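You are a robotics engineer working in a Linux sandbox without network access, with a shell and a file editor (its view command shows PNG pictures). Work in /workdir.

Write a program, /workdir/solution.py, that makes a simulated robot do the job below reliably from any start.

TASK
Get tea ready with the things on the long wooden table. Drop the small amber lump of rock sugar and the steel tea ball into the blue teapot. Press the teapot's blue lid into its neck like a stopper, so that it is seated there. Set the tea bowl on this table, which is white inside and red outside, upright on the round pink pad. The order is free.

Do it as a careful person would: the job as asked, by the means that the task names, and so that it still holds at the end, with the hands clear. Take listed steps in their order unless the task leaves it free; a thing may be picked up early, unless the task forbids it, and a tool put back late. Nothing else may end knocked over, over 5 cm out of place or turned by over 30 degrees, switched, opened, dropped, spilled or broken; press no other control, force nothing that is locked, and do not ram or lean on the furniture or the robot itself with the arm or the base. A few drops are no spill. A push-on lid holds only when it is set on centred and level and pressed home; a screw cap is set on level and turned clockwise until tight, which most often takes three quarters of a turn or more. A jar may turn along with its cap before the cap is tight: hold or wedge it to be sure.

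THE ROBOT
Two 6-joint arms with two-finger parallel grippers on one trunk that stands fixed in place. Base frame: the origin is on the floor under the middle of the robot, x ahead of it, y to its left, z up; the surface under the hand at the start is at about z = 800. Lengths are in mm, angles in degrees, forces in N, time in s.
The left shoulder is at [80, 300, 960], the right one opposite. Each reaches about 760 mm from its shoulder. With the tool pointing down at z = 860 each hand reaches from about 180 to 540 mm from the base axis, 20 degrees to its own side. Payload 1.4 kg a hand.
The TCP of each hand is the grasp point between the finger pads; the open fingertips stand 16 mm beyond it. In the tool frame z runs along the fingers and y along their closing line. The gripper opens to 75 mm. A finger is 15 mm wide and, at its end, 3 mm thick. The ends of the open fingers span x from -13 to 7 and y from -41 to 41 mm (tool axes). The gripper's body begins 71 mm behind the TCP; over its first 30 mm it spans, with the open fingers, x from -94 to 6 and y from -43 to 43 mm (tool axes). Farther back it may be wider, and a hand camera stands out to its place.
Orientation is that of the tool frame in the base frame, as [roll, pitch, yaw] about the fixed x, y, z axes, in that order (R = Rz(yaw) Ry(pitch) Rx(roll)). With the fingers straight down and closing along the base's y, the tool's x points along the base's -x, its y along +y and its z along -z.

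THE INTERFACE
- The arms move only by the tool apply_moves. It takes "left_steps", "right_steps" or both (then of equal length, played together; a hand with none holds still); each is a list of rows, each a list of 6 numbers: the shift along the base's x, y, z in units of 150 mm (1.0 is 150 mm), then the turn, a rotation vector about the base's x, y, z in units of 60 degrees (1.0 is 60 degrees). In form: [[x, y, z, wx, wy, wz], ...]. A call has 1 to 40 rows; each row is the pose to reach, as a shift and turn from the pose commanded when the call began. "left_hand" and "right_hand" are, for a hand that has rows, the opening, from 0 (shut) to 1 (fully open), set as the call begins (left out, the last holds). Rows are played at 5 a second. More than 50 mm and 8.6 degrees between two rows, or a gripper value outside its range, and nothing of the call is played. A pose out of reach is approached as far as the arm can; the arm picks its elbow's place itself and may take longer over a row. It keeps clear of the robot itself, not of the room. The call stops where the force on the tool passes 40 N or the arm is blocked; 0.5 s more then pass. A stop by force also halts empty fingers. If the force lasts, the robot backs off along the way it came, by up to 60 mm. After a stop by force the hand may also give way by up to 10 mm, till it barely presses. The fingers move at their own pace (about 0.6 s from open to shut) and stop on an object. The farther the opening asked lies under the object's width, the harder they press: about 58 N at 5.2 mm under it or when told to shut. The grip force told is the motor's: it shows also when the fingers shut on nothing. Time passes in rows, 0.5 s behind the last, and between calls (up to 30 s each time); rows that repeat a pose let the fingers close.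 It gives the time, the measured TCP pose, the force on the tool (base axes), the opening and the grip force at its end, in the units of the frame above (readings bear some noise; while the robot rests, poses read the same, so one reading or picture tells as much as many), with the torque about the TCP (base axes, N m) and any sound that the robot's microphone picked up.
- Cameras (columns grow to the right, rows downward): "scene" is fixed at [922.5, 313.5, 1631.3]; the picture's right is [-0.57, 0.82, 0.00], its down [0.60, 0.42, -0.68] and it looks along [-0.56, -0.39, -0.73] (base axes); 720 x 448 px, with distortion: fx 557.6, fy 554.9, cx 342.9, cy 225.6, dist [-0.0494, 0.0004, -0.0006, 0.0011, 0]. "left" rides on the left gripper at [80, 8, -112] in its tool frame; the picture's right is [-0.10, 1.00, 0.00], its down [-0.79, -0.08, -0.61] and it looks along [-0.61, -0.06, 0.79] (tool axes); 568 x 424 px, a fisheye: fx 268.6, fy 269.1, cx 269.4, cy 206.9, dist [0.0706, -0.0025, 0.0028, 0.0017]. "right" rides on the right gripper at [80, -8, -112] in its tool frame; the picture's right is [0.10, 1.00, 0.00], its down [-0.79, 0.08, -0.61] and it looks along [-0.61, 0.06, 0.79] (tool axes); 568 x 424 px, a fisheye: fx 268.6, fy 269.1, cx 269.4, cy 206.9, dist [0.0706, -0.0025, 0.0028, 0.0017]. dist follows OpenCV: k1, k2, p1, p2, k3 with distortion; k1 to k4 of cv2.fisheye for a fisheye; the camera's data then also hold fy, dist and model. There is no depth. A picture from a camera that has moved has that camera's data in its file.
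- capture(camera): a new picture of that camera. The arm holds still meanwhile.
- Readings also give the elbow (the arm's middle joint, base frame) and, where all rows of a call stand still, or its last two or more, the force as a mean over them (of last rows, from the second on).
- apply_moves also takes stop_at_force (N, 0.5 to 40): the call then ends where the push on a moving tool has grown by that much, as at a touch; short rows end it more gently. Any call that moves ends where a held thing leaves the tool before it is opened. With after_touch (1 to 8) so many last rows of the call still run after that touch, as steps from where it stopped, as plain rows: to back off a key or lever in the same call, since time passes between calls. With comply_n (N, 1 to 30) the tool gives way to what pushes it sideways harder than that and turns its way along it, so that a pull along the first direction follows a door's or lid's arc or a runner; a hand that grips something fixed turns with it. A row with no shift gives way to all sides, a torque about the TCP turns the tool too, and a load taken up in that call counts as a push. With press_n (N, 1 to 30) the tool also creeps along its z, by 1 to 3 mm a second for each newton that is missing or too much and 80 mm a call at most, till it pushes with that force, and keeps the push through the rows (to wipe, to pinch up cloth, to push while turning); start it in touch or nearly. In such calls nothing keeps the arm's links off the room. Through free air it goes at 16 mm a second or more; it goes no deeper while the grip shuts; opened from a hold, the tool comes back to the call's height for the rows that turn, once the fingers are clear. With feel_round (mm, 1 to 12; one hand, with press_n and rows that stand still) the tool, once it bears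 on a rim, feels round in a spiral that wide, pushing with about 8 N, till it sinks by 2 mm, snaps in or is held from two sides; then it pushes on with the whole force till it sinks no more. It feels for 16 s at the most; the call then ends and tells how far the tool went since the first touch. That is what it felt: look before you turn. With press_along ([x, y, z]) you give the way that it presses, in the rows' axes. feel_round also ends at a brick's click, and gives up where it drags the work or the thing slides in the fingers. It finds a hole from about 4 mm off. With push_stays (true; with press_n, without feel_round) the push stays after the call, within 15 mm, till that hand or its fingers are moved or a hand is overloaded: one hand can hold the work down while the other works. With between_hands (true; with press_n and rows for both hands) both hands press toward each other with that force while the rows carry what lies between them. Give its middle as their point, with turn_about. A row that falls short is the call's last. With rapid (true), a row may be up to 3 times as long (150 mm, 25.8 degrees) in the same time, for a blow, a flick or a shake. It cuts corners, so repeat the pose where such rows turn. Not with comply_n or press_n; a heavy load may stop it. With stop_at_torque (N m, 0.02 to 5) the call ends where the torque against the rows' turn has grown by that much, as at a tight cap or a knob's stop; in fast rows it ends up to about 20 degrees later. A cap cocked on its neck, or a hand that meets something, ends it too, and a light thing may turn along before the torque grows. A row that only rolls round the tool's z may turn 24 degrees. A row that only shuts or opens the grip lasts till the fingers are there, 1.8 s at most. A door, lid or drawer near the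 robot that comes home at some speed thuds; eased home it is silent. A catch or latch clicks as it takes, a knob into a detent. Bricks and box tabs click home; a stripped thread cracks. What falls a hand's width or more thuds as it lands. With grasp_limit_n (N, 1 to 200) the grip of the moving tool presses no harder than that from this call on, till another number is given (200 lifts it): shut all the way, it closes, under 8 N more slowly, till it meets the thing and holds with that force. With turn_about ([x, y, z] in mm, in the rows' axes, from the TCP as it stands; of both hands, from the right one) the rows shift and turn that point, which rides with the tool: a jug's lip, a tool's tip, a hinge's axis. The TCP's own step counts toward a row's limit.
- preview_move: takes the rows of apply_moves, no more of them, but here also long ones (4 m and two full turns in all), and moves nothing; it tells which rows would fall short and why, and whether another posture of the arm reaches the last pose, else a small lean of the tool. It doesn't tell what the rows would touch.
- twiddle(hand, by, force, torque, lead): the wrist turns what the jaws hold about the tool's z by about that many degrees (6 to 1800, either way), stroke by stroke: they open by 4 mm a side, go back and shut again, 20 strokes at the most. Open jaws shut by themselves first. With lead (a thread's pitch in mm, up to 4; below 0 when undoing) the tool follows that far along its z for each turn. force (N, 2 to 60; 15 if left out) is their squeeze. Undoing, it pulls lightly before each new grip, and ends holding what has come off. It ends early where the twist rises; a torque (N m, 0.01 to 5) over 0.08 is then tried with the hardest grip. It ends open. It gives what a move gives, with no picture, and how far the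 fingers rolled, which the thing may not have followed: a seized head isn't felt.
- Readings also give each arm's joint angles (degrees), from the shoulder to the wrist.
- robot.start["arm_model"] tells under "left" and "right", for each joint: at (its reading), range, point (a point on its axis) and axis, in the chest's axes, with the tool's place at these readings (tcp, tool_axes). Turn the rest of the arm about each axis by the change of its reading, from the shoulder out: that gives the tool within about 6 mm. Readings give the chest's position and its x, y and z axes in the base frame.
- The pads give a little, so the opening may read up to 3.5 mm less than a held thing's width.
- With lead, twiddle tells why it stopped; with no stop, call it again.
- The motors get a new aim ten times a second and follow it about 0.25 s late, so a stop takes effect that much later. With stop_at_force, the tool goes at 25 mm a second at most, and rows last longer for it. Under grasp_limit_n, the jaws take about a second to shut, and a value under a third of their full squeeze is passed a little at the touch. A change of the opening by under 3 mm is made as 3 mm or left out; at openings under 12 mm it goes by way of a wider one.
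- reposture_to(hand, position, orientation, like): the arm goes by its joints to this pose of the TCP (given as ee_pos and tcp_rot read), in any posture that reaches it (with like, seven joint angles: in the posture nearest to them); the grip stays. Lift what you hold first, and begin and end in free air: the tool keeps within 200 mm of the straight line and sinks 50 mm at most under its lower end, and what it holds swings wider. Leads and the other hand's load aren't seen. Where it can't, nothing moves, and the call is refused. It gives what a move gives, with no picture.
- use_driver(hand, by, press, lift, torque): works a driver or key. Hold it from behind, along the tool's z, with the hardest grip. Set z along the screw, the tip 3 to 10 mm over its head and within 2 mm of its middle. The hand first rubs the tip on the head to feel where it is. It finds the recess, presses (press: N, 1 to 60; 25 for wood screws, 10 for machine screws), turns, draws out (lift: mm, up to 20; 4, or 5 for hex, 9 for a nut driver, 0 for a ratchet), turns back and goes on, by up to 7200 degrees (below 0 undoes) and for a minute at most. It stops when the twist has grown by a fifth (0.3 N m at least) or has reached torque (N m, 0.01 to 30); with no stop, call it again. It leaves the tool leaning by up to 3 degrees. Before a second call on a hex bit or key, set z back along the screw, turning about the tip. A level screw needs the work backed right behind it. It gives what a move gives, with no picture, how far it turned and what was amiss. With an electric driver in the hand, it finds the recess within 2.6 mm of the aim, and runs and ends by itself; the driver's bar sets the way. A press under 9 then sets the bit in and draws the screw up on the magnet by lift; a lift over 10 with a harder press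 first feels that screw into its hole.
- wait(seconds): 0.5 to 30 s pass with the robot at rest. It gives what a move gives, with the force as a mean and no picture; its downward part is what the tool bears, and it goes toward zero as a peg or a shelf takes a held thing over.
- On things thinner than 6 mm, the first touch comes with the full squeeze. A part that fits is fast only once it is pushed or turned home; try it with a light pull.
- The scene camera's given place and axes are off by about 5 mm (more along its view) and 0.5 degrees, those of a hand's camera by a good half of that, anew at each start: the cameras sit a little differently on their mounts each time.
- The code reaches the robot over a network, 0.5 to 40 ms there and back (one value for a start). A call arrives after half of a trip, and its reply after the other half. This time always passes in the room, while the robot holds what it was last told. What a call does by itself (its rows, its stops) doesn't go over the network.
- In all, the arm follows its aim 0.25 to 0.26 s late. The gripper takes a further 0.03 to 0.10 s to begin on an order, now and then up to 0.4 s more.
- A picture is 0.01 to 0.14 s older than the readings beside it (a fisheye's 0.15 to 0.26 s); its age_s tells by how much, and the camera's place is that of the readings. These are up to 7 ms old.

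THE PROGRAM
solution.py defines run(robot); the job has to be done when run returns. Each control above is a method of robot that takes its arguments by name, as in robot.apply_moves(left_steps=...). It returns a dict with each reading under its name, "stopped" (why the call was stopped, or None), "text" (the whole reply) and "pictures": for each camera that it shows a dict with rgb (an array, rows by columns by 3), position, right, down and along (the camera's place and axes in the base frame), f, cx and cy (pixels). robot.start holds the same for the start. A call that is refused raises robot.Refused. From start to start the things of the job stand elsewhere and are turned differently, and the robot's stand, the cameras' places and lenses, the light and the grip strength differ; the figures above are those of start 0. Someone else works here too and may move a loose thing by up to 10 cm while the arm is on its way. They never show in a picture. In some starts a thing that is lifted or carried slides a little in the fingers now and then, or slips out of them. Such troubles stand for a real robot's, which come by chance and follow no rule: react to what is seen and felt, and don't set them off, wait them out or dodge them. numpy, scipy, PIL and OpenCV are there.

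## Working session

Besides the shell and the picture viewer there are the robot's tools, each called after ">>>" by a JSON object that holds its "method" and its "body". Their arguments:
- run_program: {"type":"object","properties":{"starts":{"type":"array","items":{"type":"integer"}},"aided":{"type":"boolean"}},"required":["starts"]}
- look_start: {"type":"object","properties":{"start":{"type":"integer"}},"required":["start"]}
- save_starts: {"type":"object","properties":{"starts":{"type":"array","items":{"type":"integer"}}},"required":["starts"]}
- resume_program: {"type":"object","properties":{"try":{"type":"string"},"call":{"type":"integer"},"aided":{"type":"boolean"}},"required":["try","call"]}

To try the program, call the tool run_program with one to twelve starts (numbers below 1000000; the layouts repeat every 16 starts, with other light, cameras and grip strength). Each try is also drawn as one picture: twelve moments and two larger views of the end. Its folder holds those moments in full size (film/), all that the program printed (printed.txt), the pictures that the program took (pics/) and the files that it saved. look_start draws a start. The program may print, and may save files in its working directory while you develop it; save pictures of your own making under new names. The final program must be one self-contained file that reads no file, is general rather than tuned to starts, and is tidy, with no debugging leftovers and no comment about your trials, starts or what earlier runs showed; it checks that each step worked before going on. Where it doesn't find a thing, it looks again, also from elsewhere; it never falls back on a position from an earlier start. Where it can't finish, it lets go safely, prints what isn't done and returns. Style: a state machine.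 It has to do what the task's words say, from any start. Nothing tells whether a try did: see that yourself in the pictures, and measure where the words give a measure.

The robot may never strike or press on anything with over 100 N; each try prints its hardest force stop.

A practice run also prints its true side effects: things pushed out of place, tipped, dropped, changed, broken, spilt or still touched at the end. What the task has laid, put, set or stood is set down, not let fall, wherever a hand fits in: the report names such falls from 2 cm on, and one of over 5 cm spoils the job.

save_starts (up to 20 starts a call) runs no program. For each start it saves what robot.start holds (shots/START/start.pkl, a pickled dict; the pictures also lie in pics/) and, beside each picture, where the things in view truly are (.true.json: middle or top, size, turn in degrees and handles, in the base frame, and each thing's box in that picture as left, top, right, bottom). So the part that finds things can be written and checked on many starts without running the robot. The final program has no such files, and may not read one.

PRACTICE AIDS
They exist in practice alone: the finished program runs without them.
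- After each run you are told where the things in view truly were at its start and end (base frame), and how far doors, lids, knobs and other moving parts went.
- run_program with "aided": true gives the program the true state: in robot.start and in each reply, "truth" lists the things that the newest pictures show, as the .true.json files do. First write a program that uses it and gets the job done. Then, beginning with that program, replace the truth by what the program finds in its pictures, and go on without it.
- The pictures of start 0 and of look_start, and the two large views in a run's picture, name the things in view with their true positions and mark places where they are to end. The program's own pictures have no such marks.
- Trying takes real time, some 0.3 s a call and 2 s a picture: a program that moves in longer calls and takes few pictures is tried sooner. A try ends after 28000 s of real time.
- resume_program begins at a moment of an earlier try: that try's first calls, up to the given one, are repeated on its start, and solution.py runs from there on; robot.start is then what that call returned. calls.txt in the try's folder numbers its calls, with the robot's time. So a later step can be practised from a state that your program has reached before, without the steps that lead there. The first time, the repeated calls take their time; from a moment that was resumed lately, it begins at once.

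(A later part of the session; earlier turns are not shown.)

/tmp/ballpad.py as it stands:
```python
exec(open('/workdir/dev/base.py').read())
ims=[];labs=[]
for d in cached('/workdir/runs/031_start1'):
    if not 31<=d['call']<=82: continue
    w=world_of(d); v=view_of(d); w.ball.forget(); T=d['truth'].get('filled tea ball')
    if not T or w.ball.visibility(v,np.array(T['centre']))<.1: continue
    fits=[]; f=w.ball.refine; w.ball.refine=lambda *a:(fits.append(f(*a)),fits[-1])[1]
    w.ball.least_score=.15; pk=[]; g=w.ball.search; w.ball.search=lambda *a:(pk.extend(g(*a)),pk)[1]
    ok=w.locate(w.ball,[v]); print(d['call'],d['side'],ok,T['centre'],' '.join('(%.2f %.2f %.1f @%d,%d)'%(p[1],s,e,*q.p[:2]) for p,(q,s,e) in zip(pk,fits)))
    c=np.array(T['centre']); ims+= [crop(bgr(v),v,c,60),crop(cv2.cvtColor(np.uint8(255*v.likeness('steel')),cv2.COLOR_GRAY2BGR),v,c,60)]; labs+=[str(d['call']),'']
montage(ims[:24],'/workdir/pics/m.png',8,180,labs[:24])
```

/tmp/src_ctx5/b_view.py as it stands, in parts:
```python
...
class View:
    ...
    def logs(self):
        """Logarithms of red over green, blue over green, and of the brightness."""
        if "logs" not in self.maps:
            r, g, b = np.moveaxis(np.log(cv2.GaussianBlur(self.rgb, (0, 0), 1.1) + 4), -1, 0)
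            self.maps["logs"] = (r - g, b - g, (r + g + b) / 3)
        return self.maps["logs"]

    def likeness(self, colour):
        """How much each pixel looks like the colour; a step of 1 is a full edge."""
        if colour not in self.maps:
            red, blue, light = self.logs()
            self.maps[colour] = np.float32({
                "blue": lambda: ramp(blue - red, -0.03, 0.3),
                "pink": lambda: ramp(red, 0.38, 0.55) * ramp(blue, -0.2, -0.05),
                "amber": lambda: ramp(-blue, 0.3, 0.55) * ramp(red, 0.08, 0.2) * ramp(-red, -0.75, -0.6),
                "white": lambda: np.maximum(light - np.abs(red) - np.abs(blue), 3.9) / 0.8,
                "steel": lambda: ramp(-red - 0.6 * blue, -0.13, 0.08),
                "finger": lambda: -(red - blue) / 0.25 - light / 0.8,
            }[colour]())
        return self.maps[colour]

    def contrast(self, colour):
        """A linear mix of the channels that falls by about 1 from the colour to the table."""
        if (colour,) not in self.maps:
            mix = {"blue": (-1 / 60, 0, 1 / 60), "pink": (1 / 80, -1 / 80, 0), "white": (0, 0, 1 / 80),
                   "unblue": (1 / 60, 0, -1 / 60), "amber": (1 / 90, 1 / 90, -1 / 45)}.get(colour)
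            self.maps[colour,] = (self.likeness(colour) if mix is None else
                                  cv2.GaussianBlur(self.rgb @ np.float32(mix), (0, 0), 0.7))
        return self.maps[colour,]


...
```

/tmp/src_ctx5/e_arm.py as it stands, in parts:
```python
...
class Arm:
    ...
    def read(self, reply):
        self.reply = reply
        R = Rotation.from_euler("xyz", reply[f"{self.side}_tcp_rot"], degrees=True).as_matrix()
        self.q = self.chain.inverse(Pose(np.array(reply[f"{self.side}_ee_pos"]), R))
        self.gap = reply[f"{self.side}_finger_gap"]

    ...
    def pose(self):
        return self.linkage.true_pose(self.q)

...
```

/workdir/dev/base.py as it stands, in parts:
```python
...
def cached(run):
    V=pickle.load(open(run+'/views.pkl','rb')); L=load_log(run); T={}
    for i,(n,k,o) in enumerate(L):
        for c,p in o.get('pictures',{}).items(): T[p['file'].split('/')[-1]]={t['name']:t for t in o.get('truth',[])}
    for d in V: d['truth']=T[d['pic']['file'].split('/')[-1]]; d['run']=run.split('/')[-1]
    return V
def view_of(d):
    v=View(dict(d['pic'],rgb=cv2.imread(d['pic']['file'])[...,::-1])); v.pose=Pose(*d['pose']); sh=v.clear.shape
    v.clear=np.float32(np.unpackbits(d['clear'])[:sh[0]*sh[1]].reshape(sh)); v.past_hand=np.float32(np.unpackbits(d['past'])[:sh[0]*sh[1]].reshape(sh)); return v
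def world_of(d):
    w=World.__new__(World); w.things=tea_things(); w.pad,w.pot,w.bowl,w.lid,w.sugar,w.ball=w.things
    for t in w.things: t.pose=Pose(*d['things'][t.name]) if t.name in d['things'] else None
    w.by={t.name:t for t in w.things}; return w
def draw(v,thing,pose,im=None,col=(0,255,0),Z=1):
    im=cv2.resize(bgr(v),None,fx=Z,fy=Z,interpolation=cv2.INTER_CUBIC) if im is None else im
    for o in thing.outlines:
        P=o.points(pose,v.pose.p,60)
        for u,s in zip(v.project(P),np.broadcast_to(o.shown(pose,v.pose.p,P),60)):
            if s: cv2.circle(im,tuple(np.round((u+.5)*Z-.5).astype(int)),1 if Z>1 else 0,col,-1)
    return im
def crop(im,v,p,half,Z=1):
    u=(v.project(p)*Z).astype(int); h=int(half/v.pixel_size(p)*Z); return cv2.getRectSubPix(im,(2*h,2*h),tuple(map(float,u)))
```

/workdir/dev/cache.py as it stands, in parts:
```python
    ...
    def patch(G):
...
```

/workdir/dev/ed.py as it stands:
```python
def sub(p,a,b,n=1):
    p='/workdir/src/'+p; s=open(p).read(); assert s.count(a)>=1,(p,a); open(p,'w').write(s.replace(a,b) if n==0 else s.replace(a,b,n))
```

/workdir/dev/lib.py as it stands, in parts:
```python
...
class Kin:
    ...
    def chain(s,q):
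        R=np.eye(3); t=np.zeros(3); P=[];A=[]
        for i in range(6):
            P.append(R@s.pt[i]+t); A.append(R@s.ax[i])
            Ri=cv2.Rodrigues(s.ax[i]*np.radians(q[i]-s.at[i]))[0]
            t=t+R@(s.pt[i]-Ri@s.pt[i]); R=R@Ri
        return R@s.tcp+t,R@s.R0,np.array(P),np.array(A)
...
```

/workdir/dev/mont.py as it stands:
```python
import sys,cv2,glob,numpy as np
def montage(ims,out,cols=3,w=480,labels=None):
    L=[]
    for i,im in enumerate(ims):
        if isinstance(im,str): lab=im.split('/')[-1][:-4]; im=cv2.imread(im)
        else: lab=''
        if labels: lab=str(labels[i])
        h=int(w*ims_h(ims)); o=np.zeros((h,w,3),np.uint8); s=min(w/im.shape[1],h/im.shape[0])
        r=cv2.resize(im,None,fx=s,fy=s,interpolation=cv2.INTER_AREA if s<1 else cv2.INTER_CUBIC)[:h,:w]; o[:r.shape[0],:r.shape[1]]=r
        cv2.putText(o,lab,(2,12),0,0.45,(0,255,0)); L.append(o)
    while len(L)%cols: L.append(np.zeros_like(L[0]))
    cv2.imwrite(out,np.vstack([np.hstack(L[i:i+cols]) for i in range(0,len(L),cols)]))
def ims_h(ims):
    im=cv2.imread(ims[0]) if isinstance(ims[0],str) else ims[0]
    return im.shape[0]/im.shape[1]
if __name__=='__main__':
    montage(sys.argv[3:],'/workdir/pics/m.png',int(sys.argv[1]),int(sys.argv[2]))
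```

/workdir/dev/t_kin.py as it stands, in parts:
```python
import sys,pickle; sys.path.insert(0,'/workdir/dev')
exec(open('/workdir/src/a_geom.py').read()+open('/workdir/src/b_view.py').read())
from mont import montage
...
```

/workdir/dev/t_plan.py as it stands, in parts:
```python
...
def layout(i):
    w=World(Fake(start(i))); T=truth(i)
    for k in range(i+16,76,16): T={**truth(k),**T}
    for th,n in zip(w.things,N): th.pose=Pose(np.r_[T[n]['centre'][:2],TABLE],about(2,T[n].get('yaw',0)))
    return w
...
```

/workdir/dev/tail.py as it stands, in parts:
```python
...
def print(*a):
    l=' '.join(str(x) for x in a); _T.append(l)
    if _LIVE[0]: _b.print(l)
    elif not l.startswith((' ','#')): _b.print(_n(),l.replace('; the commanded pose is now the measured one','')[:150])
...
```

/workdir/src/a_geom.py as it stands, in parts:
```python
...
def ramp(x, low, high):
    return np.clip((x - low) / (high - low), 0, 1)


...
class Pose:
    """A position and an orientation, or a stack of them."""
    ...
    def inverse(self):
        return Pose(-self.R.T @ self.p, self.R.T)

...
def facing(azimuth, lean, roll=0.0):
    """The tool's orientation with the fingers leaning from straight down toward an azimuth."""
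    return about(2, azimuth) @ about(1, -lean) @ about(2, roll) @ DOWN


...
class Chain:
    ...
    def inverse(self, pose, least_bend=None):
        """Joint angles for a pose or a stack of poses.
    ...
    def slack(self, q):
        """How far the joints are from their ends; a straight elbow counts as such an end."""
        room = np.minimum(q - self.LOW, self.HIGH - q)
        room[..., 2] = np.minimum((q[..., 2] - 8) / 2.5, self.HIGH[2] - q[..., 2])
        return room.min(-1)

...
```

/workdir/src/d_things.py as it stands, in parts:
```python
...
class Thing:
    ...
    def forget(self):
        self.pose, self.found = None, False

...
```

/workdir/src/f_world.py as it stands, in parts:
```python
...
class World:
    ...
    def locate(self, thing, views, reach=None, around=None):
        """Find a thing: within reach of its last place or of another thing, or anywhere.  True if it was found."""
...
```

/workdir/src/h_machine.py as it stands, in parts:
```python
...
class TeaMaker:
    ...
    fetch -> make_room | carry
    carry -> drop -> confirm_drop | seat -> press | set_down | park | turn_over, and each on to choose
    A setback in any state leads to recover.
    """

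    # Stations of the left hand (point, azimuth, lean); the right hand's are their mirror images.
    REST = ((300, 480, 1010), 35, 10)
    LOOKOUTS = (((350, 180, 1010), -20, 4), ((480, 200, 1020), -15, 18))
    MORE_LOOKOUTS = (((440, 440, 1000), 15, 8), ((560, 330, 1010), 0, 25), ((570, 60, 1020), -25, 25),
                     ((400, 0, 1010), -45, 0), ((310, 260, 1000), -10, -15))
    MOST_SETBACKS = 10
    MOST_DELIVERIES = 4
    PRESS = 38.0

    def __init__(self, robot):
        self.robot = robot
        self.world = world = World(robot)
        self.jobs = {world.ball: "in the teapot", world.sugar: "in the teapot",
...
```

```bash
cd /workdir && cat dev/base.py | head -60; cat dev/ed.py; cat > /tmp/st.py <<'E'
exec(open('/workdir/dev/t_plan.py').read().split("if __name__")[0])
w=layout(0); arm=w.arms[0]
def sl(p,a,l): return arm.chain.slack(arm.chain.inverse(Pose(arm.mirror*np.array(p,float),facing(a*arm.mirror[1],l))))
for p in ((440,440,1000),(560,330,1010),(570,60,1020),(540,100,1010),(520,100,1010),(400,0,1010),(400,60,1000),(380,60,990),(310,260,1000),(300,260,990),(280,260,980)):
  print(p)
  for a in (15,0,-15,-25,-35,-45):
    print('   ',a,' '.join('%d:%.0f'%(l,sl(p,a,l)) for l in (-15,-10,-5,0,5,10,15,20,25,30,35,40)))
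E
python3 /tmp/st.py
```

```text
import sys,pickle,json,glob,time; sys.path.insert(0,'/workdir/dev')
for _f in sorted(glob.glob('/workdir/src/[a-z]_*.py')): exec(compile(open(_f).read(),_f,'exec'))
from mont import montage
from lib import start,truth
np.set_printoptions(suppress=True,linewidth=200,precision=2)
def rd(o,s): return Pose(np.array(o[s+'_ee_pos']),Rotation.from_euler('xyz',o[s+'_tcp_rot'],degrees=True).as_matrix())
def bgr(v,g=0.7): return (255*(v.rgb/255)**g).astype(np.uint8)[...,::-1].copy()

from replay import load_log
NAMES={'pad':'quilted pot pad','teapot':'teapot','tea bowl':'tea bowl','lid':'teapot lid','sugar':'rock sugar lump','tea ball':'filled tea ball'}
def cached(run):
    V=pickle.load(open(run+'/views.pkl','rb')); L=load_log(run); T={}
    for i,(n,k,o) in enumerate(L):
        for c,p in o.get('pictures',{}).items(): T[p['file'].split('/')[-1]]={t['name']:t for t in o.get('truth',[])}
    for d in V: d['truth']=T[d['pic']['file'].split('/')[-1]]; d['run']=run.split('/')[-1]
    return V
def view_of(d):
    v=View(dict(d['pic'],rgb=cv2.imread(d['pic']['file'])[...,::-1])); v.pose=Pose(*d['pose']); sh=v.clear.shape
    v.clear=np.float32(np.unpackbits(d['clear'])[:sh[0]*sh[1]].reshape(sh)); v.past_hand=np.float32(np.unpackbits(d['past'])[:sh[0]*sh[1]].reshape(sh)); return v
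def world_of(d):
    w=World.__new__(World); w.things=tea_things(); w.pad,w.pot,w.bowl,w.lid,w.sugar,w.ball=w.things
    for t in w.things: t.pose=Pose(*d['things'][t.name]) if t.name in d['things'] else None
    w.by={t.name:t for t in w.things}; return w
def draw(v,thing,pose,im=None,col=(0,255,0),Z=1):
    im=cv2.resize(bgr(v),None,fx=Z,fy=Z,interpolation=cv2.INTER_CUBIC) if im is None else im
    for o in thing.outlines:
        P=o.points(pose,v.pose.p,60)
        for u,s in zip(v.project(P),np.broadcast_to(o.shown(pose,v.pose.p,P),60)):
            if s: cv2.circle(im,tuple(np.round((u+.5)*Z-.5).astype(int)),1 if Z>1 else 0,col,-1)
    return im
def crop(im,v,p,half,Z=1):
    u=(v.project(p)*Z).astype(int); h=int(half/v.pixel_size(p)*Z); return cv2.getRectSubPix(im,(2*h,2*h),tuple(map(float,u)))
def sub(p,a,b,n=1):
    p='/workdir/src/'+p; s=open(p).read(); assert s.count(a)>=1,(p,a); open(p,'w').write(s.replace(a,b) if n==0 else s.replace(a,b,n))
(440, 440, 1000)
    15 -15:-62 -10:-48 -5:-34 0:-14 5:-2 10:7 15:16 20:21 25:24 30:27 35:30 40:33
    0 -15:-58 -10:-45 -5:-31 0:-13 5:-2 10:7 15:15 20:21 25:24 30:27 35:29 40:32
    -15 -15:-50 -10:-39 -5:-27 0:-11 5:-2 10:6 15:12 20:19 25:23 30:25 35:28 40:30
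    -25 -15:-43 -10:-33 -5:-18 0:-9 5:-2 10:5 15:10 20:16 25:21 30:24 35:26 40:28
    -35 -15:-34 -10:-23 -5:-13 0:-7 5:-2 10:3 15:8 20:12 25:16 30:21 35:24 40:26
    -45 -15:-20 -10:-14 -5:-10 0:-5 5:-2 10:2 15:5 20:8 25:11 30:14 35:16 40:19
(560, 330, 1010)
    15 -15:-139 -10:-122 -5:-105 0:-87 5:-68 10:-50 15:-31 20:-12 25:5 30:12 35:17 40:21
    0 -15:-140 -10:-123 -5:-106 0:-87 5:-69 10:-50 15:-30 20:-11 25:5 30:12 35:17 40:21
    -15 -15:-136 -10:-120 -5:-103 0:-86 5:-68 10:-50 15:-32 20:-13 25:4 30:11 35:16 40:20
    -25 -15:-131 -10:-116 -5:-100 0:-84 5:-67 10:-51 15:-34 20:-17 25:0 30:9 35:14 40:18
    -35 -15:-123 -10:-109 -5:-95 0:-81 5:-66 10:-51 15:-36 20:-21 25:-6 30:7 35:12 40:16
    -45 -15:-113 -10:-101 -5:-90 0:-77 5:-65 10:-53 15:-40 20:-27 25:-14 30:1 35:8 40:12
(570, 60, 1020)
    15 -15:-180 -10:-165 -5:-150 0:-134 5:-119 10:-102 15:-86 20:-70 25:-53 30:-36 35:-19 40:-8
    0 -15:-193 -10:-176 -5:-158 0:-139 5:-120 10:-101 15:-82 20:-62 25:-42 30:-23 35:-9 40:1
    -15 -15:-200 -10:-181 -5:-162 0:-142 5:-121 10:-100 15:-79 20:-58 25:-37 30:-15 35:-6 40:6
    -25 -15:-202 -10:-183 -5:-163 0:-142 5:-122 10:-100 15:-79 20:-57 25:-35 30:-14 35:-6 40:7
    -35 -15:-200 -10:-182 -5:-162 0:-142 5:-121 10:-100 15:-79 20:-58 25:-36 30:-15 35:-6 40:7
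    -45 -15:-196 -10:-178 -5:-160 0:-140 5:-121 10:-101 15:-81 20:-60 25:-40 30:-19 35:-8 40:4
(540, 100, 1010)
    15 -15:-139 -10:-125 -5:-110 0:-95 5:-80 10:-65 15:-49 20:-33 25:-17 30:-4 35:7 40:12
    0 -15:-151 -10:-134 -5:-117 0:-100 5:-82 10:-63 15:-45 20:-26 25:-8 30:4 35:11 40:16
    -15 -15:-156 -10:-139 -5:-120 0:-102 5:-82 10:-63 15:-43 20:-23 25:-6 30:7 35:13 40:18
    -25 -15:-157 -10:-139 -5:-121 0:-102 5:-83 10:-63 15:-43 20:-23 25:-6 30:7 35:14 40:18
    -35 -15:-155 -10:-138 -5:-120 0:-101 5:-82 10:-63 15:-43 20:-24 25:-6 30:6 35:13 40:18
    -45 -15:-151 -10:-134 -5:-117 0:-100 5:-82 10:-63 15:-45 20:-26 25:-8 30:4 35:12 40:16
(520, 100, 1010)
    15 -15:-124 -10:-110 -5:-96 0:-81 5:-67 10:-52 15:-37 20:-22 25:-7 30:6 35:12 40:16
    0 -15:-135 -10:-119 -5:-102 0:-86 5:-68 10:-51 15:-33 20:-15 25:2 30:10 35:15 40:19
    -15 -15:-140 -10:-123 -5:-106 0:-88 5:-69 10:-50 15:-31 20:-12 25:5 30:12 35:17 40:21
    -25 -15:-141 -10:-124 -5:-106 0:-88 5:-69 10:-50 15:-31 20:-11 25:5 30:12 35:17 40:21
    -35 -15:-140 -10:-123 -5:-105 0:-87 5:-69 10:-50 15:-31 20:-12 25:4 30:12 35:17 40:21
    -45 -15:-136 -10:-120 -5:-103 0:-86 5:-68 10:-51 15:-33 20:-15 25:2 30:10 35:15 40:19
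(400, 0, 1010)
    15 -15:-70 -10:-61 -5:-52 0:-42 5:-33 10:-24 15:-12 20:-1 25:5 30:11 35:15 40:18
    0 -15:-84 -10:-72 -5:-60 0:-48 5:-35 10:-22 15:-5 20:6 25:13 30:17 35:20 40:22
    -15 -15:-95 -10:-81 -5:-66 0:-51 5:-36 10:-21 15:-1 20:11 25:15 30:19 35:22 40:25
    -25 -15:-100 -10:-85 -5:-69 0:-53 5:-37 10:-20 15:1 20:11 25:16 30:20 35:23 40:26
    -35 -15:-102 -10:-87 -5:-71 0:-54 5:-37 10:-20 15:2 20:12 25:16 30:20 35:24 40:27
    -45 -15:-102 -10:-87 -5:-71 0:-54 5:-37 10:-20 15:2 20:12 25:16 30:20 35:24 40:27
(400, 60, 1000)
    15 -15:-46 -10:-36 -5:-27 0:-13 5:-5 10:2 15:7 20:13 25:18 30:22 35:24 40:26
    0 -15:-58 -10:-46 -5:-34 0:-19 5:-5 10:3 15:11 20:18 25:21 30:24 35:26 40:29
    -15 -15:-66 -10:-53 -5:-38 0:-24 5:-6 10:5 15:13 20:19 25:22 30:25 35:28 40:31
    -25 -15:-69 -10:-55 -5:-40 0:-25 5:-6 10:5 15:14 20:20 25:23 30:26 35:29 40:31
    -35 -15:-70 -10:-56 -5:-41 0:-25 5:-6 10:5 15:14 20:20 25:23 30:26 35:29 40:32
    -45 -15:-69 -10:-55 -5:-40 0:-25 5:-6 10:5 15:14 20:20 25:23 30:26 35:29 40:32
(380, 60, 990)
    15 -15:-30 -10:-16 -5:-9 0:-3 5:2 10:7 15:12 20:17 25:21 30:24 35:26 40:28
    0 -15:-41 -10:-30 -5:-14 0:-5 5:2 10:9 15:15 20:21 25:24 30:27 35:29 40:31
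    -15 -15:-50 -10:-37 -5:-20 0:-7 5:2 10:10 15:18 20:23 25:25 30:28 35:31 40:33
    -25 -15:-53 -10:-39 -5:-25 0:-7 5:2 10:11 15:18 20:23 25:26 30:29 35:31 40:34
    -35 -15:-54 -10:-40 -5:-26 0:-8 5:2 10:11 15:19 20:23 25:26 30:29 35:31 40:34
    -45 -15:-54 -10:-40 -5:-25 0:-8 5:2 10:11 15:19 20:23 25:26 30:29 35:31 40:34
(310, 260, 1000)
    15 -15:-5 -10:-1 -5:3 0:8 5:12 10:16 15:20 20:24 25:28 30:33 35:37 40:41
    0 -15:-6 -10:-1 -5:3 0:8 5:12 10:17 15:21 20:26 25:31 30:35 35:40 40:43
    -15 -15:-6 -10:-2 -5:3 0:7 5:12 10:17 15:21 20:26 25:31 30:35 35:40 40:43
    -25 -15:-6 -10:-1 -5:3 0:8 5:12 10:16 15:21 20:25 25:30 30:34 35:39 40:43
    -35 -15:-5 -10:-1 -5:3 0:8 5:12 10:16 15:20 20:24 25:28 30:32 35:36 40:41
    -45 -15:-4 -10:0 -5:4 0:8 5:11 10:15 15:19 20:22 25:26 30:29 35:33 40:36
(300, 260, 990)
    15 -15:-2 -10:2 -5:6 0:10 5:14 10:18 15:22 20:26 25:30 30:34 35:38 40:42
    0 -15:-3 -10:1 -5:6 0:10 5:14 10:19 15:23 20:28 25:32 30:36 35:41 40:43
    -15 -15:-3 -10:1 -5:6 0:10 5:14 10:19 15:23 20:28 25:32 30:37 35:41 40:42
    -25 -15:-3 -10:2 -5:6 0:10 5:14 10:18 15:23 20:27 25:31 30:36 35:40 40:43
    -35 -15:-2 -10:2 -5:6 0:10 5:14 10:18 15:22 20:26 25:30 30:34 35:38 40:41
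    -45 -15:-1 -10:3 -5:6 0:10 5:14 10:17 15:21 20:24 25:27 30:31 35:34 40:37
(280, 260, 980)
    15 -15:1 -10:5 -5:9 0:12 5:16 10:20 15:23 20:27 25:30 30:34 35:37 40:41
    0 -15:1 -10:4 -5:8 0:12 5:16 10:20 15:24 20:28 25:32 30:36 35:40 40:38
    -15 -15:0 -10:4 -5:8 0:12 5:16 10:20 15:25 20:29 25:33 30:37 35:41 40:38
    -25 -15:1 -10:5 -5:8 0:12 5:16 10:20 15:24 20:28 25:32 30:36 35:40 40:39
    -35 -15:1 -10:5 -5:9 0:12 5:16 10:20 15:23 20:27 25:30 30:34 35:37 40:41
    -45 -15:2 -10:6 -5:9 0:12 5:16 10:19 15:22 20:25 25:28 30:31 35:34 40:37
```

```bash
cd /workdir && python3 - <<'E'
exec(open('dev/ed.py').read())
sub('h_machine.py','''    MORE_LOOKOUTS = (((440, 440, 1000), 15, 8), ((560, 330, 1010), 0, 25), ((570, 60, 1020), -25, 25),
                     ((400, 0, 1010), -45, 0), ((310, 260, 1000), -10, -15))''','''    MORE_LOOKOUTS = (((440, 440, 1000), 15, 11), ((550, 330, 1010), 0, 27), ((520, 100, 1010), -20, 28),
                     ((380, 60, 995), -35, 10), ((285, 260, 995), -10, -4))''')
E
ls dev runs | head -120; ls runs/*/views.pkl | wc -l; cat dev/t_find.py
```

```text
dev:
ba.py
base.py
build.sh
cache.py
colstat.py
ed.py
ex1.py
ex2.py
ex3.py
ex4.py
fitarm.py
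head.py
inject.py
inpot.py
lib.py
mont.py
ortho.py
prep.py
prof.py
reach.py
replay.py
show.py
t_atlas.py
t_ball.py
t_ball2.py
t_calls.py
t_col.py
t_dims.py
t_dims2.py
t_false.py
t_find.py
t_finger.py
t_kin.py
t_lag.py
t_lid.py
t_loc.py
t_mc.py
t_mctop.py
t_plan.py
t_press.py
t_prof.py
t_stiff.py
t_top.py
tail.py
tips.py
topple.py
x_pull.py

runs:
002_start0
003_start0
007_start1
007_start2
008_start1
009_start21
009_start3
010_start21
010_start3
011_start0
011_start10
011_start11
011_start12
011_start13
011_start3
011_start4
011_start5
011_start6
011_start7
011_start8
011_start9
012_start14
012_start15
012_start17
012_start18
012_start20
012_start22
012_start23
012_start26
012_start28
012_start31
012_start41
012_start43
013_start3
014_start3
015_start3
016_start1
016_start3
017_start0
017_start2
017_start4
017_start5
017_start6
017_start7
018_start2
018_start4
018_start6
018_start8
019_start10
019_start11
019_start12
019_start13
019_start14
019_start15
019_start4
019_start9
020_start11
020_start13
020_start17
020_start19
020_start4
020_start9
021_start20
021_start21
021_start22
021_start23
021_start24
021_start3
022_start25
022_start26
38
exec(open('/workdir/dev/base.py').read())
NAMES=['quilted pot pad','teapot','tea bowl','teapot lid','rock sugar lump','filled tea ball']
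def load(run):
    L=pickle.load(open(run+'/log.pkl','rb')); V=[]
    for i,c,p,R,cl in pickle.load(open(run+'/views.pkl','rb')):
        v=View(L[i][2]['pictures'][c]); v.pose=Pose(p,R); v.clear=np.float32(cl); v.tag=f'{i}{c[0]}'; V.append(v)
    T={}
    for n,k,o in L:
        for t in o.get('truth',[]): T[t['name']]=t
    return V,T
if __name__=='__main__':
  for run in sorted(glob.glob('/workdir/runs/01[12]_*')):
    V,T=load(run); V=V[2:]; things=tea_things(); line=run[-7:]; t0=time.time()
    for th,n in zip(things,NAMES):
        others=[t.hull() for t in things[1:] if t.pose is not None]
        M=[(v,v.without(others)) for v in V]
        p,sc,each=th.search(M,(570,0),(325,560)); c=np.array(T[n]['centre'])
        g,s=th.dbg; false=s[length(g[:,:2]-c[:2])>max(30,th.outlines[0].radii[0]*.7)].max()
        A=[m for m,e in zip(M,each) if e>0.6*sc]
        best=max((th.fit(A,Pose(p,about(2,y)),[6,6,1e-3,1e-3,1e-3,30 if n[0]=='r' else 1e-3],min(0.2*th.outlines[0].radii[0]+2,13)) for y in ((0,60,120) if n[0]=='r' else (0,))),key=lambda r:r[1])
        th.pose=best[0]; e=(th.pose.p-c)[:2]
        line+=' | %.2f/%.2f %d %3.0f %3.0f %.2f'%(sc,false,len(A),*e,best[1])
        if n[0]=='r': line+=' %4.0f'%((turn_of(th.pose.R)[2]-T[n]['yaw']+90)%180-90)
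    print(line,'%.1fs'%(time.time()-t0),flush=True)
```

```bash
cd /workdir && ls runs/*/views.pkl; cat dev/t_loc.py; cat dev/cache.py
```

```text
runs/011_start0/views.pkl
runs/011_start10/views.pkl
runs/011_start11/views.pkl
runs/011_start12/views.pkl
runs/011_start13/views.pkl
runs/011_start3/views.pkl
runs/011_start4/views.pkl
runs/011_start5/views.pkl
runs/011_start6/views.pkl
runs/011_start7/views.pkl
runs/011_start8/views.pkl
runs/011_start9/views.pkl
runs/012_start14/views.pkl
runs/012_start15/views.pkl
runs/012_start17/views.pkl
runs/012_start18/views.pkl
runs/012_start20/views.pkl
runs/012_start22/views.pkl
runs/012_start23/views.pkl
runs/012_start26/views.pkl
runs/012_start28/views.pkl
runs/012_start31/views.pkl
runs/012_start41/views.pkl
runs/012_start43/views.pkl
runs/015_start3/views.pkl
runs/016_start1/views.pkl
runs/016_start3/views.pkl
runs/017_start0/views.pkl
runs/017_start2/views.pkl
runs/017_start4/views.pkl
runs/017_start5/views.pkl
runs/017_start6/views.pkl
runs/017_start7/views.pkl
runs/031_start1/views.pkl
runs/031_start5/views.pkl
runs/033_start1/views.pkl
runs/033_start5/views.pkl
runs/033_start7/views.pkl
# known pose right / displaced: outcome of World.locate in single views
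exec(open('/workdir/dev/base.py').read())
rng=np.random.default_rng(0); names=sys.argv[1].split(','); tot={}
for run in sorted(sum([glob.glob('/workdir/runs/'+a) for a in sys.argv[2:]],[])):
    V=cached(run); w0=world_of(V[7]); T0={}
    for d in V[:8]: T0.update(d['truth'])
    for d in V[7:]:
        for n in names:
            t=d['truth'].get(NAMES[n]); 
            if t is None or w0.by[n].pose is None or NAMES[n] not in T0 or d['load']==n or n not in d['things']: continue
            subject=(d['todo']==n and not d['load']) or (n=='teapot' and d['load'] in('lid','sugar','tea ball')) or (n=='pad' and d['load']=='tea bowl')
            if not(subject or d['side']=='scene') or abs(t['centre'][2]-T0[NAMES[n]]['centre'][2])>20: continue
            ref=w0.by[n].pose.shifted((np.array(t['centre'])-T0[NAMES[n]]['centre'])*[1,1,0]); v=view_of(d)
            for mode in (0,1):
                w=world_of(d); th=w.by[n]; a=rng.uniform(0,6.3); th.pose=ref.shifted(mode*rng.uniform(18,100)*np.array([np.cos(a),np.sin(a),0])); p0=th.pose
                ok=w.locate(th,[v],130); e=apart(th.pose.p,ref.p)
                r='miss' if not ok else 'ok' if e<(14 if n=='pad' else 8) else 'stale' if apart(th.pose.p,p0.p)<12 else 'WRONG'
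                k=(n,d['side']=='scene',mode); tot.setdefault(k,Counter())[r]+=1
                if r!='ok' and (mode==0 or r!='miss') and not(r=='miss' and d['side']=='scene'): print(d['run'],d['call'],d['side'],n,mode,r,'%.0f'%e)
for k in sorted(tot): print(k,dict(tot[k]))
# replays runs with their own code and caches every view (pose, masks, state) in views.pkl
import sys,os; sys.path.insert(0,'/workdir/dev')
from replay import *
def build(run):
    V=[]
    def patch(G):
        W=G['World']
        def rec(self,v,arm):
            R=G['_R'][0]; M=G['_R'][-1]
            V.append(dict(v=v,call=len(R.log)-1,side=arm.side if arm else 'scene',things={t.name:(t.pose.p,t.pose.R) for t in self.things if t.pose is not None},
                 tool=(arm.pose.p,arm.pose.R) if arm else None,load=arm.load.name if arm and arm.load else None,held=(arm.held.p,arm.held.R) if arm and arm.load else None,
                 todo=M.thing.name if M.thing else None,pose=(v.pose.p,v.pose.R),gap=arm.gap if arm else 0))
        f0=G['View'].__init__
        def init(self,pic): f0(self,pic); self.pic={k:x for k,x in pic.items() if k!='rgb'}
        G['View'].__init__=init
        f=W.register
        def g(self,v,arm,*a): r=f(self,v,arm,*a); rec(self,v,arm); return r
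        W.register=g
        f2=W.overview
        def h(self): r=f2(self); rec(self,r,None); return r
        W.overview=h
    G,M=replay(run,own=True,quiet=True,patch=patch)
    for i,d in enumerate(V):
        v=d.pop('v'); d['pic']=v.pic; d['clear']=np.packbits(v.clear>0); d['past']=np.packbits(getattr(v,'past_hand',v.clear)>0)
        if i<7: d['pose']=(v.pose.p,v.pose.R)
    pickle.dump(V,open(run+'/views.pkl','wb')); print(run,len(V),flush=True)
if __name__=='__main__':
    for run in sys.argv[1:]:
        if not os.path.exists(run+'/views.pkl'): build(os.path.abspath(run))
```

```bash
cd /workdir && time python3 dev/t_loc.py 'tea ball' '01[567]_*' 2>&1 | tail -20
python3 - <<'E'
exec(open('/workdir/dev/ed.py').read())
sub('b_view.py','''"steel": lambda: ramp(-red - 0.6 * blue, -0.13, 0.08),''','''"steel": lambda: ramp(-red - 0.6 * blue, -0.13, 0.08) + 0.6 * ramp(-red - 0.6 * blue, -0.5, -0.25),''')
E
python3 dev/t_loc.py 'tea ball' '01[567]_*' 2>&1 | tail -20; python3 /tmp/ballpad.py
```

```text
017_start7 16 left tea ball 0 WRONG 12
017_start7 16 left tea ball 1 WRONG 12
('tea ball', False, 0) {'ok': 32, 'WRONG': 1}
('tea ball', False, 1) {'ok': 32, 'WRONG': 1}
('tea ball', True, 0) {'ok': 13}
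('tea ball', True, 1) {'ok': 13}
017_start7 16 left tea ball 0 WRONG 12
017_start7 16 left tea ball 1 WRONG 12
('tea ball', False, 0) {'ok': 32, 'WRONG': 1}
('tea ball', False, 1) {'ok': 32, 'WRONG': 1}
('tea ball', True, 0) {'ok': 13}
('tea ball', True, 1) {'ok': 13}
31 right True [615.0, -127.0, 833.0] (0.71 0.40 1.0 @614,-115)
33 scene True [615.0, -127.0, 833.0] (0.55 0.40 1.0 @604,-112) (0.40 0.41 0.5 @843,-277) (0.38 0.35 1.0 @614,-243) (0.36 0.33 1.0 @617,-117)
34 scene True [615.0, -127.0, 833.0] (0.56 0.38 1.0 @604,-112) (0.40 0.34 0.5 @843,-277) (0.37 0.35 1.0 @614,-245) (0.37 0.24 0.8 @806,-293)
36 left False [615.0, -127.0, 833.0] (0.38 0.23 0.6 @645,74) (0.28 0.27 0.4 @659,75) (0.27 0.11 0.8 @431,142) (0.25 0.08 1.0 @632,273)
38 left True [615.0, -127.0, 833.0] (0.35 0.37 0.3 @564,34) (0.30 0.24 0.6 @567,55) (0.26 0.11 0.6 @430,146) (0.26 0.25 0.7 @570,56)
40 left True [615.0, -127.0, 833.0] (0.33 0.37 0.3 @560,56) (0.29 0.53 0.3 @565,53) (0.23 0.30 0.3 @617,143) (0.21 0.10 0.5 @440,164)
43 left False [615.0, -127.0, 833.0] (0.41 0.58 0.2 @603,64) (0.30 0.62 0.2 @662,15) (0.28 0.70 0.2 @600,60) (0.26 0.10 1.0 @590,229)
50 scene True [615.0, -127.0, 833.0] (0.55 0.40 1.0 @604,-112) (0.39 0.29 0.5 @840,-278) (0.38 0.33 1.0 @613,-244) (0.37 0.25 0.7 @807,-293)
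52 left True [615.0, -127.0, 833.0] (0.27 0.35 1.0 @556,97) (0.26 0.33 1.0 @307,94) (0.20 0.00 0.4 @301,323) (0.19 0.17 0.9 @547,0)
54 left True [615.0, -127.0, 833.0] (0.59 0.35 1.0 @614,-126) (0.40 0.32 1.0 @624,-142) (0.37 0.33 1.0 @602,-107)
56 left False [615.0, -127.0, 833.0] (0.27 0.27 1.0 @621,67) (0.25 0.30 1.0 @660,83) (0.25 0.20 1.0 @687,88) (0.24 0.22 1.0 @614,66)
58 left False [615.0, -127.0, 833.0] (0.26 0.20 1.0 @640,69) (0.25 0.20 1.0 @669,79) (0.23 0.15 1.0 @767,77) (0.23 0.20 1.0 @699,83)
60 left False [615.0, -127.0, 833.0] (0.66 0.32 1.0 @611,-115) (0.40 0.30 1.0 @616,-135)
62 left True [615.0, -127.0, 833.0] (0.55 0.33 0.8 @613,-116) (0.43 0.52 0.4 @700,-284) (0.42 0.31 0.7 @661,-269) (0.41 0.26 0.7 @640,-259)
64 left False [615.0, -127.0, 833.0] (0.20 0.05 1.0 @306,380) (0.16 0.03 1.0 @312,142) (0.15 0.10 1.0 @304,165)
67 right True [615.0, -127.0, 833.0] (0.63 0.68 0.4 @603,-116)
69 right True [615.0, -127.0, 833.0] (0.70 0.35 1.0 @615,-113)
71 right True [615.0, -127.0, 833.0] (0.70 0.28 1.0 @612,-111) (0.47 0.42 1.0 @600,-120)
73 right False [615.0, -127.0, 833.0] (0.74 0.32 1.0 @610,-114)
75 right False [615.0, -127.0, 833.0] (0.77 0.30 1.0 @611,-113)
77 right True [615.0, -127.0, 833.0] (0.73 0.45 0.7 @613,-124) (0.53 0.36 0.4 @723,64) (0.53 0.41 0.4 @708,62) (0.47 0.46 0.7 @601,-114)
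79 right False [615.0, -127.0, 833.0] (0.19 0.22 1.0 @499,-455) (0.17 0.17 1.0 @475,-456) (0.16 0.27 1.0 @250,151)
real	0m9.866s
user	0m9.720s
sys	0m0.179s
```

View /workdir/pics/m.png

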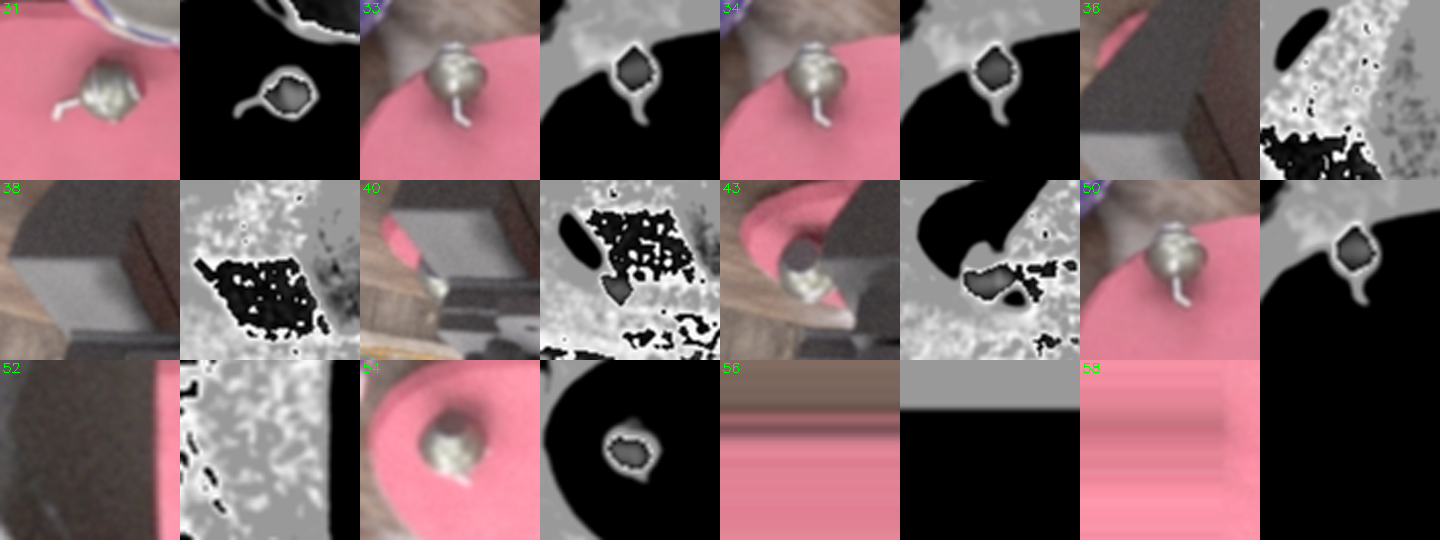

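```bash
cd /workdir && python3 - <<'E'
exec(open('/workdir/dev/ed.py').read())
sub('b_view.py','''"steel": lambda: ramp(-red - 0.6 * blue, -0.13, 0.08) + 0.6 * ramp(-red - 0.6 * blue, -0.5, -0.25),''','''"steel": lambda: ramp(-red - 0.6 * blue + 0.3 * self.patch("pink"), -0.13, 0.08),''')
sub('b_view.py','''    def contrast(self, colour):''','''    def patch(self, colour):
        """1 within the largest patch of the colour, whatever lies on it, and 0 elsewhere."""
        borders = cv2.findContours(np.uint8(self.likeness(colour) > 0.5), cv2.RETR_EXTERNAL, cv2.CHAIN_APPROX_SIMPLE)[0]
        area = np.zeros_like(self.clear)
        if borders:
            cv2.fillConvexPoly(area, cv2.convexHull(max(borders, key=cv2.contourArea)), 1)
        return cv2.erode(area, np.ones((7, 7)))

    def contrast(self, colour):''')
E
python3 dev/t_loc.py 'tea ball' '01[567]_*' 2>&1 | tail -20; sed -i 's/least_score=.15/least_score=.25/' /tmp/ballpad.py; python3 /tmp/ballpad.py
```

```text
017_start7 16 left tea ball 0 WRONG 12
017_start7 16 left tea ball 1 WRONG 12
('tea ball', False, 0) {'ok': 32, 'WRONG': 1}
('tea ball', False, 1) {'ok': 32, 'WRONG': 1}
('tea ball', True, 0) {'ok': 13}
('tea ball', True, 1) {'ok': 13}
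31 right True [615.0, -127.0, 833.0] (0.83 0.42 1.0 @615,-114)
33 scene True [615.0, -127.0, 833.0] (0.64 0.38 1.0 @603,-118)
34 scene True [615.0, -127.0, 833.0] (0.64 0.38 1.0 @603,-116)
36 left False [615.0, -127.0, 833.0] (0.27 0.11 0.8 @431,142) (0.25 0.08 1.0 @632,273)
38 left True [615.0, -127.0, 833.0] (0.28 0.33 0.3 @688,29) (0.26 0.11 0.6 @430,146) (0.25 0.22 0.6 @564,57)
40 left True [615.0, -127.0, 833.0] (0.33 0.37 0.3 @560,56) (0.29 0.53 0.3 @565,53)
43 left False [615.0, -127.0, 833.0] (0.30 0.62 0.2 @662,15) (0.27 0.62 0.2 @605,66) (0.26 0.10 1.0 @590,229)
50 scene True [615.0, -127.0, 833.0] (0.63 0.35 1.0 @603,-117)
52 left True [615.0, -127.0, 833.0] (0.27 0.35 1.0 @556,97) (0.26 0.33 1.0 @307,94)
54 left True [615.0, -127.0, 833.0] (0.76 0.47 1.0 @613,-116)
56 left False [615.0, -127.0, 833.0] 
58 left False [615.0, -127.0, 833.0] 
60 left True [615.0, -127.0, 833.0] (0.76 0.35 1.0 @611,-115)
62 left True [615.0, -127.0, 833.0] (0.33 0.30 0.7 @610,-110) (0.29 0.28 0.7 @661,-275) (0.27 0.39 0.5 @692,-288) (0.26 0.27 0.8 @631,-133)
64 left False [615.0, -127.0, 833.0] 
67 right True [615.0, -127.0, 833.0] (0.68 0.88 0.4 @605,-116)
69 right True [615.0, -127.0, 833.0] (0.81 0.38 1.0 @609,-120)
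71 right True [615.0, -127.0, 833.0] (0.80 0.50 1.0 @605,-117) (0.49 0.45 1.0 @603,-118)
73 right True [615.0, -127.0, 833.0] (0.83 0.47 1.0 @604,-117)
75 right True [615.0, -127.0, 833.0] (0.83 0.33 1.0 @609,-121)
77 right True [615.0, -127.0, 833.0] (0.77 0.36 0.8 @615,-122)
79 right False [615.0, -127.0, 833.0] 
```

View /workdir/pics/m.png

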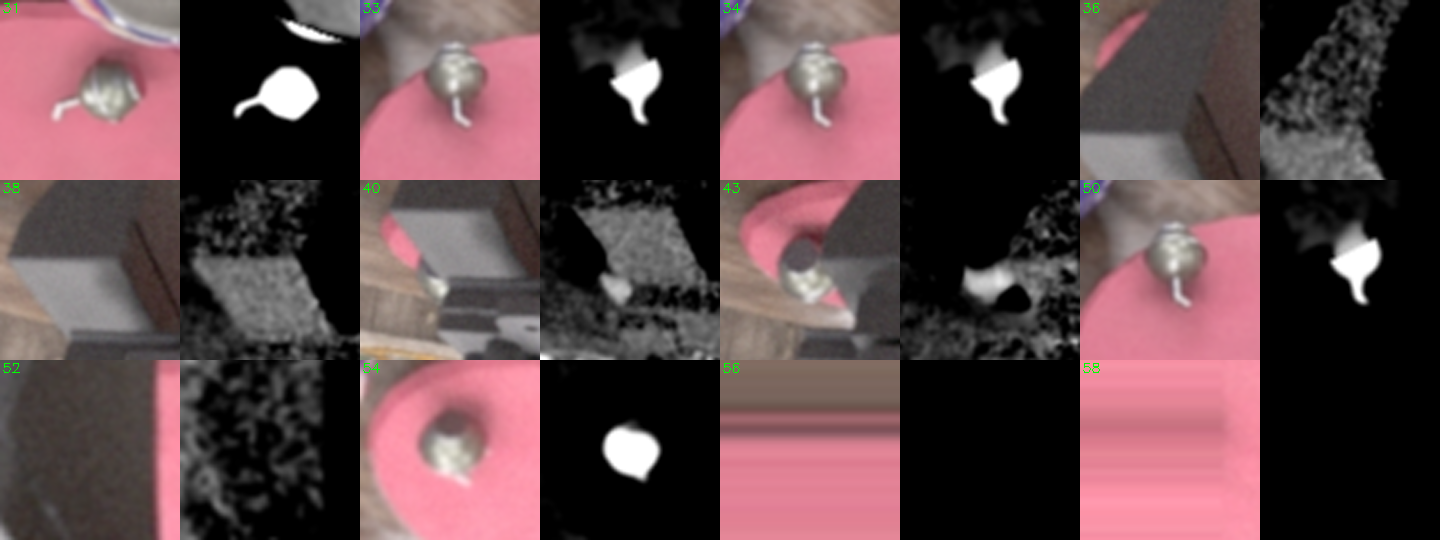

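```bash
cd /workdir && cat > /tmp/bp2.py <<'E'
exec(open('/workdir/dev/base.py').read())
ims=[];labs=[]
for d in cached('/workdir/runs/031_start1'):
    if d['call'] not in (31,33,54,60,67,69,71,73,75,77): continue
    w=world_of(d); v=view_of(d); w.ball.forget(); T=d['truth'].get('filled tea ball')
    ok=w.locate(w.ball,[v]); r,b,l=v.logs(); m=(v.likeness('pink')>.9)&(v.clear>0)
    print(d['call'],w.ball.pose.p,np.percentile((-r-.6*b)[m],[5,50,95]),T)
    c=np.array(T['centre']); ims+= [crop(draw(v,w.ball,w.ball.pose,Z=3),v,c,45,3)]; labs+=[str(d['call'])]
montage(ims,'/workdir/pics/m.png',5,280,labs)
for run in ('017_start0','017_start2','017_start4','017_start5','017_start6','017_start7'):
  for d in cached('/workdir/runs/'+run)[:5]:
    v=view_of(d); r,b,l=v.logs(); m=cv2.erode(v.patch('pink'),np.ones((15,15)))*(v.likeness('pink')>.5)*v.clear>0
    if m.sum()>500: print(run,d['side'],np.percentile((-r-.6*b)[m],[5,50,95,99]))
E
python3 /tmp/bp2.py
```

```text
31 [ 615.02 -114.81  814.99] [-0.92 -0.86 -0.76] {'name': 'filled tea ball', 'centre': [615.0, -127.0, 833.0], 'size': [40.0, 40.0, 64.0], 'yaw': 46.0, 'tilt': 93, 'foot_top_z': [810.0, 855.0]}
33 [ 603.78 -118.55  815.06] [-0.91 -0.86 -0.78] {'name': 'filled tea ball', 'centre': [615.0, -127.0, 833.0], 'size': [40.0, 40.0, 64.0], 'yaw': 46.0, 'tilt': 93, 'foot_top_z': [810.0, 855.0]}
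54 [ 613.21 -116.03  814.61] [-0.91 -0.82 -0.67] {'name': 'filled tea ball', 'centre': [615.0, -127.0, 833.0], 'size': [40.0, 40.0, 64.0], 'yaw': 46.0, 'tilt': 93, 'foot_top_z': [810.0, 855.0]}
60 [ 611.78 -115.53  814.64] [-0.91 -0.85 -0.72] {'name': 'filled tea ball', 'centre': [615.0, -127.0, 833.0], 'size': [40.0, 40.0, 64.0], 'yaw': 46.0, 'tilt': 93, 'foot_top_z': [810.0, 855.0]}
67 [ 605.36 -116.66  814.91] [-0.9  -0.84 -0.67] {'name': 'filled tea ball', 'centre': [615.0, -127.0, 833.0], 'size': [40.0, 40.0, 64.0], 'yaw': 46.0, 'tilt': 93, 'foot_top_z': [810.0, 855.0]}
69 [ 609.74 -120.41  814.77] [-0.92 -0.86 -0.75] {'name': 'filled tea ball', 'centre': [615.0, -127.0, 833.0], 'size': [40.0, 40.0, 64.0], 'yaw': 46.0, 'tilt': 93, 'foot_top_z': [810.0, 855.0]}
71 [ 605.04 -117.38  814.43] [-0.88 -0.83 -0.72] {'name': 'filled tea ball', 'centre': [615.0, -127.0, 833.0], 'size': [40.0, 40.0, 64.0], 'yaw': 46.0, 'tilt': 93, 'foot_top_z': [810.0, 855.0]}
73 [ 604.95 -117.85  814.47] [-0.92 -0.86 -0.76] {'name': 'filled tea ball', 'centre': [615.0, -127.0, 833.0], 'size': [40.0, 40.0, 64.0], 'yaw': 46.0, 'tilt': 93, 'foot_top_z': [810.0, 855.0]}
75 [ 609.8  -121.03  815.01] [-0.92 -0.87 -0.79] {'name': 'filled tea ball', 'centre': [615.0, -127.0, 833.0], 'size': [40.0, 40.0, 64.0], 'yaw': 46.0, 'tilt': 93, 'foot_top_z': [810.0, 855.0]}
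77 [ 615.14 -122.86  815.02] [-0.91 -0.86 -0.77] {'name': 'filled tea ball', 'centre': [615.0, -127.0, 833.0], 'size': [40.0, 40.0, 64.0], 'yaw': 46.0, 'tilt': 93, 'foot_top_z': [810.0, 855.0]}
017_start0 scene [-0.75 -0.64 -0.57 -0.55]
017_start0 left [-0.8  -0.76 -0.69 -0.66]
017_start0 right [-0.91 -0.86 -0.79 -0.79]
017_start2 scene [-0.84 -0.76 -0.69 -0.66]
017_start2 left [-0.75 -0.7  -0.63 -0.6 ]
017_start2 left [-0.82 -0.75 -0.67 -0.65]
017_start2 right [-0.88 -0.86 -0.84 -0.84]
017_start4 scene [-0.91 -0.86 -0.81 -0.79]
017_start4 left [-0.92 -0.89 -0.83 -0.81]
017_start4 left [-0.92 -0.88 -0.82 -0.81]
017_start4 right [-0.94 -0.9  -0.85 -0.85]
017_start5 scene [-0.9  -0.85 -0.8  -0.78]
017_start5 left [-0.91 -0.87 -0.82 -0.81]
017_start5 left [-0.9  -0.85 -0.8  -0.79]
017_start5 left [-0.89 -0.84 -0.79 -0.78]
017_start5 right [-0.92 -0.88 -0.82 -0.8 ]
017_start6 scene [-0.94 -0.89 -0.84 -0.82]
017_start6 left [-0.95 -0.92 -0.85 -0.69]
017_start6 left [-0.94 -0.89 -0.83 -0.82]
017_start6 right [-0.95 -0.9  -0.85 -0.82]
017_start7 scene [-0.93 -0.88 -0.82 -0.8 ]
017_start7 left [-0.88 -0.84 -0.78 -0.76]
017_start7 left [-0.87 -0.83 -0.77 -0.76]
017_start7 left [-0.89 -0.85 -0.8  -0.74]
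017_start7 right [-0.92 -0.88 -0.81 -0.8 ]
```

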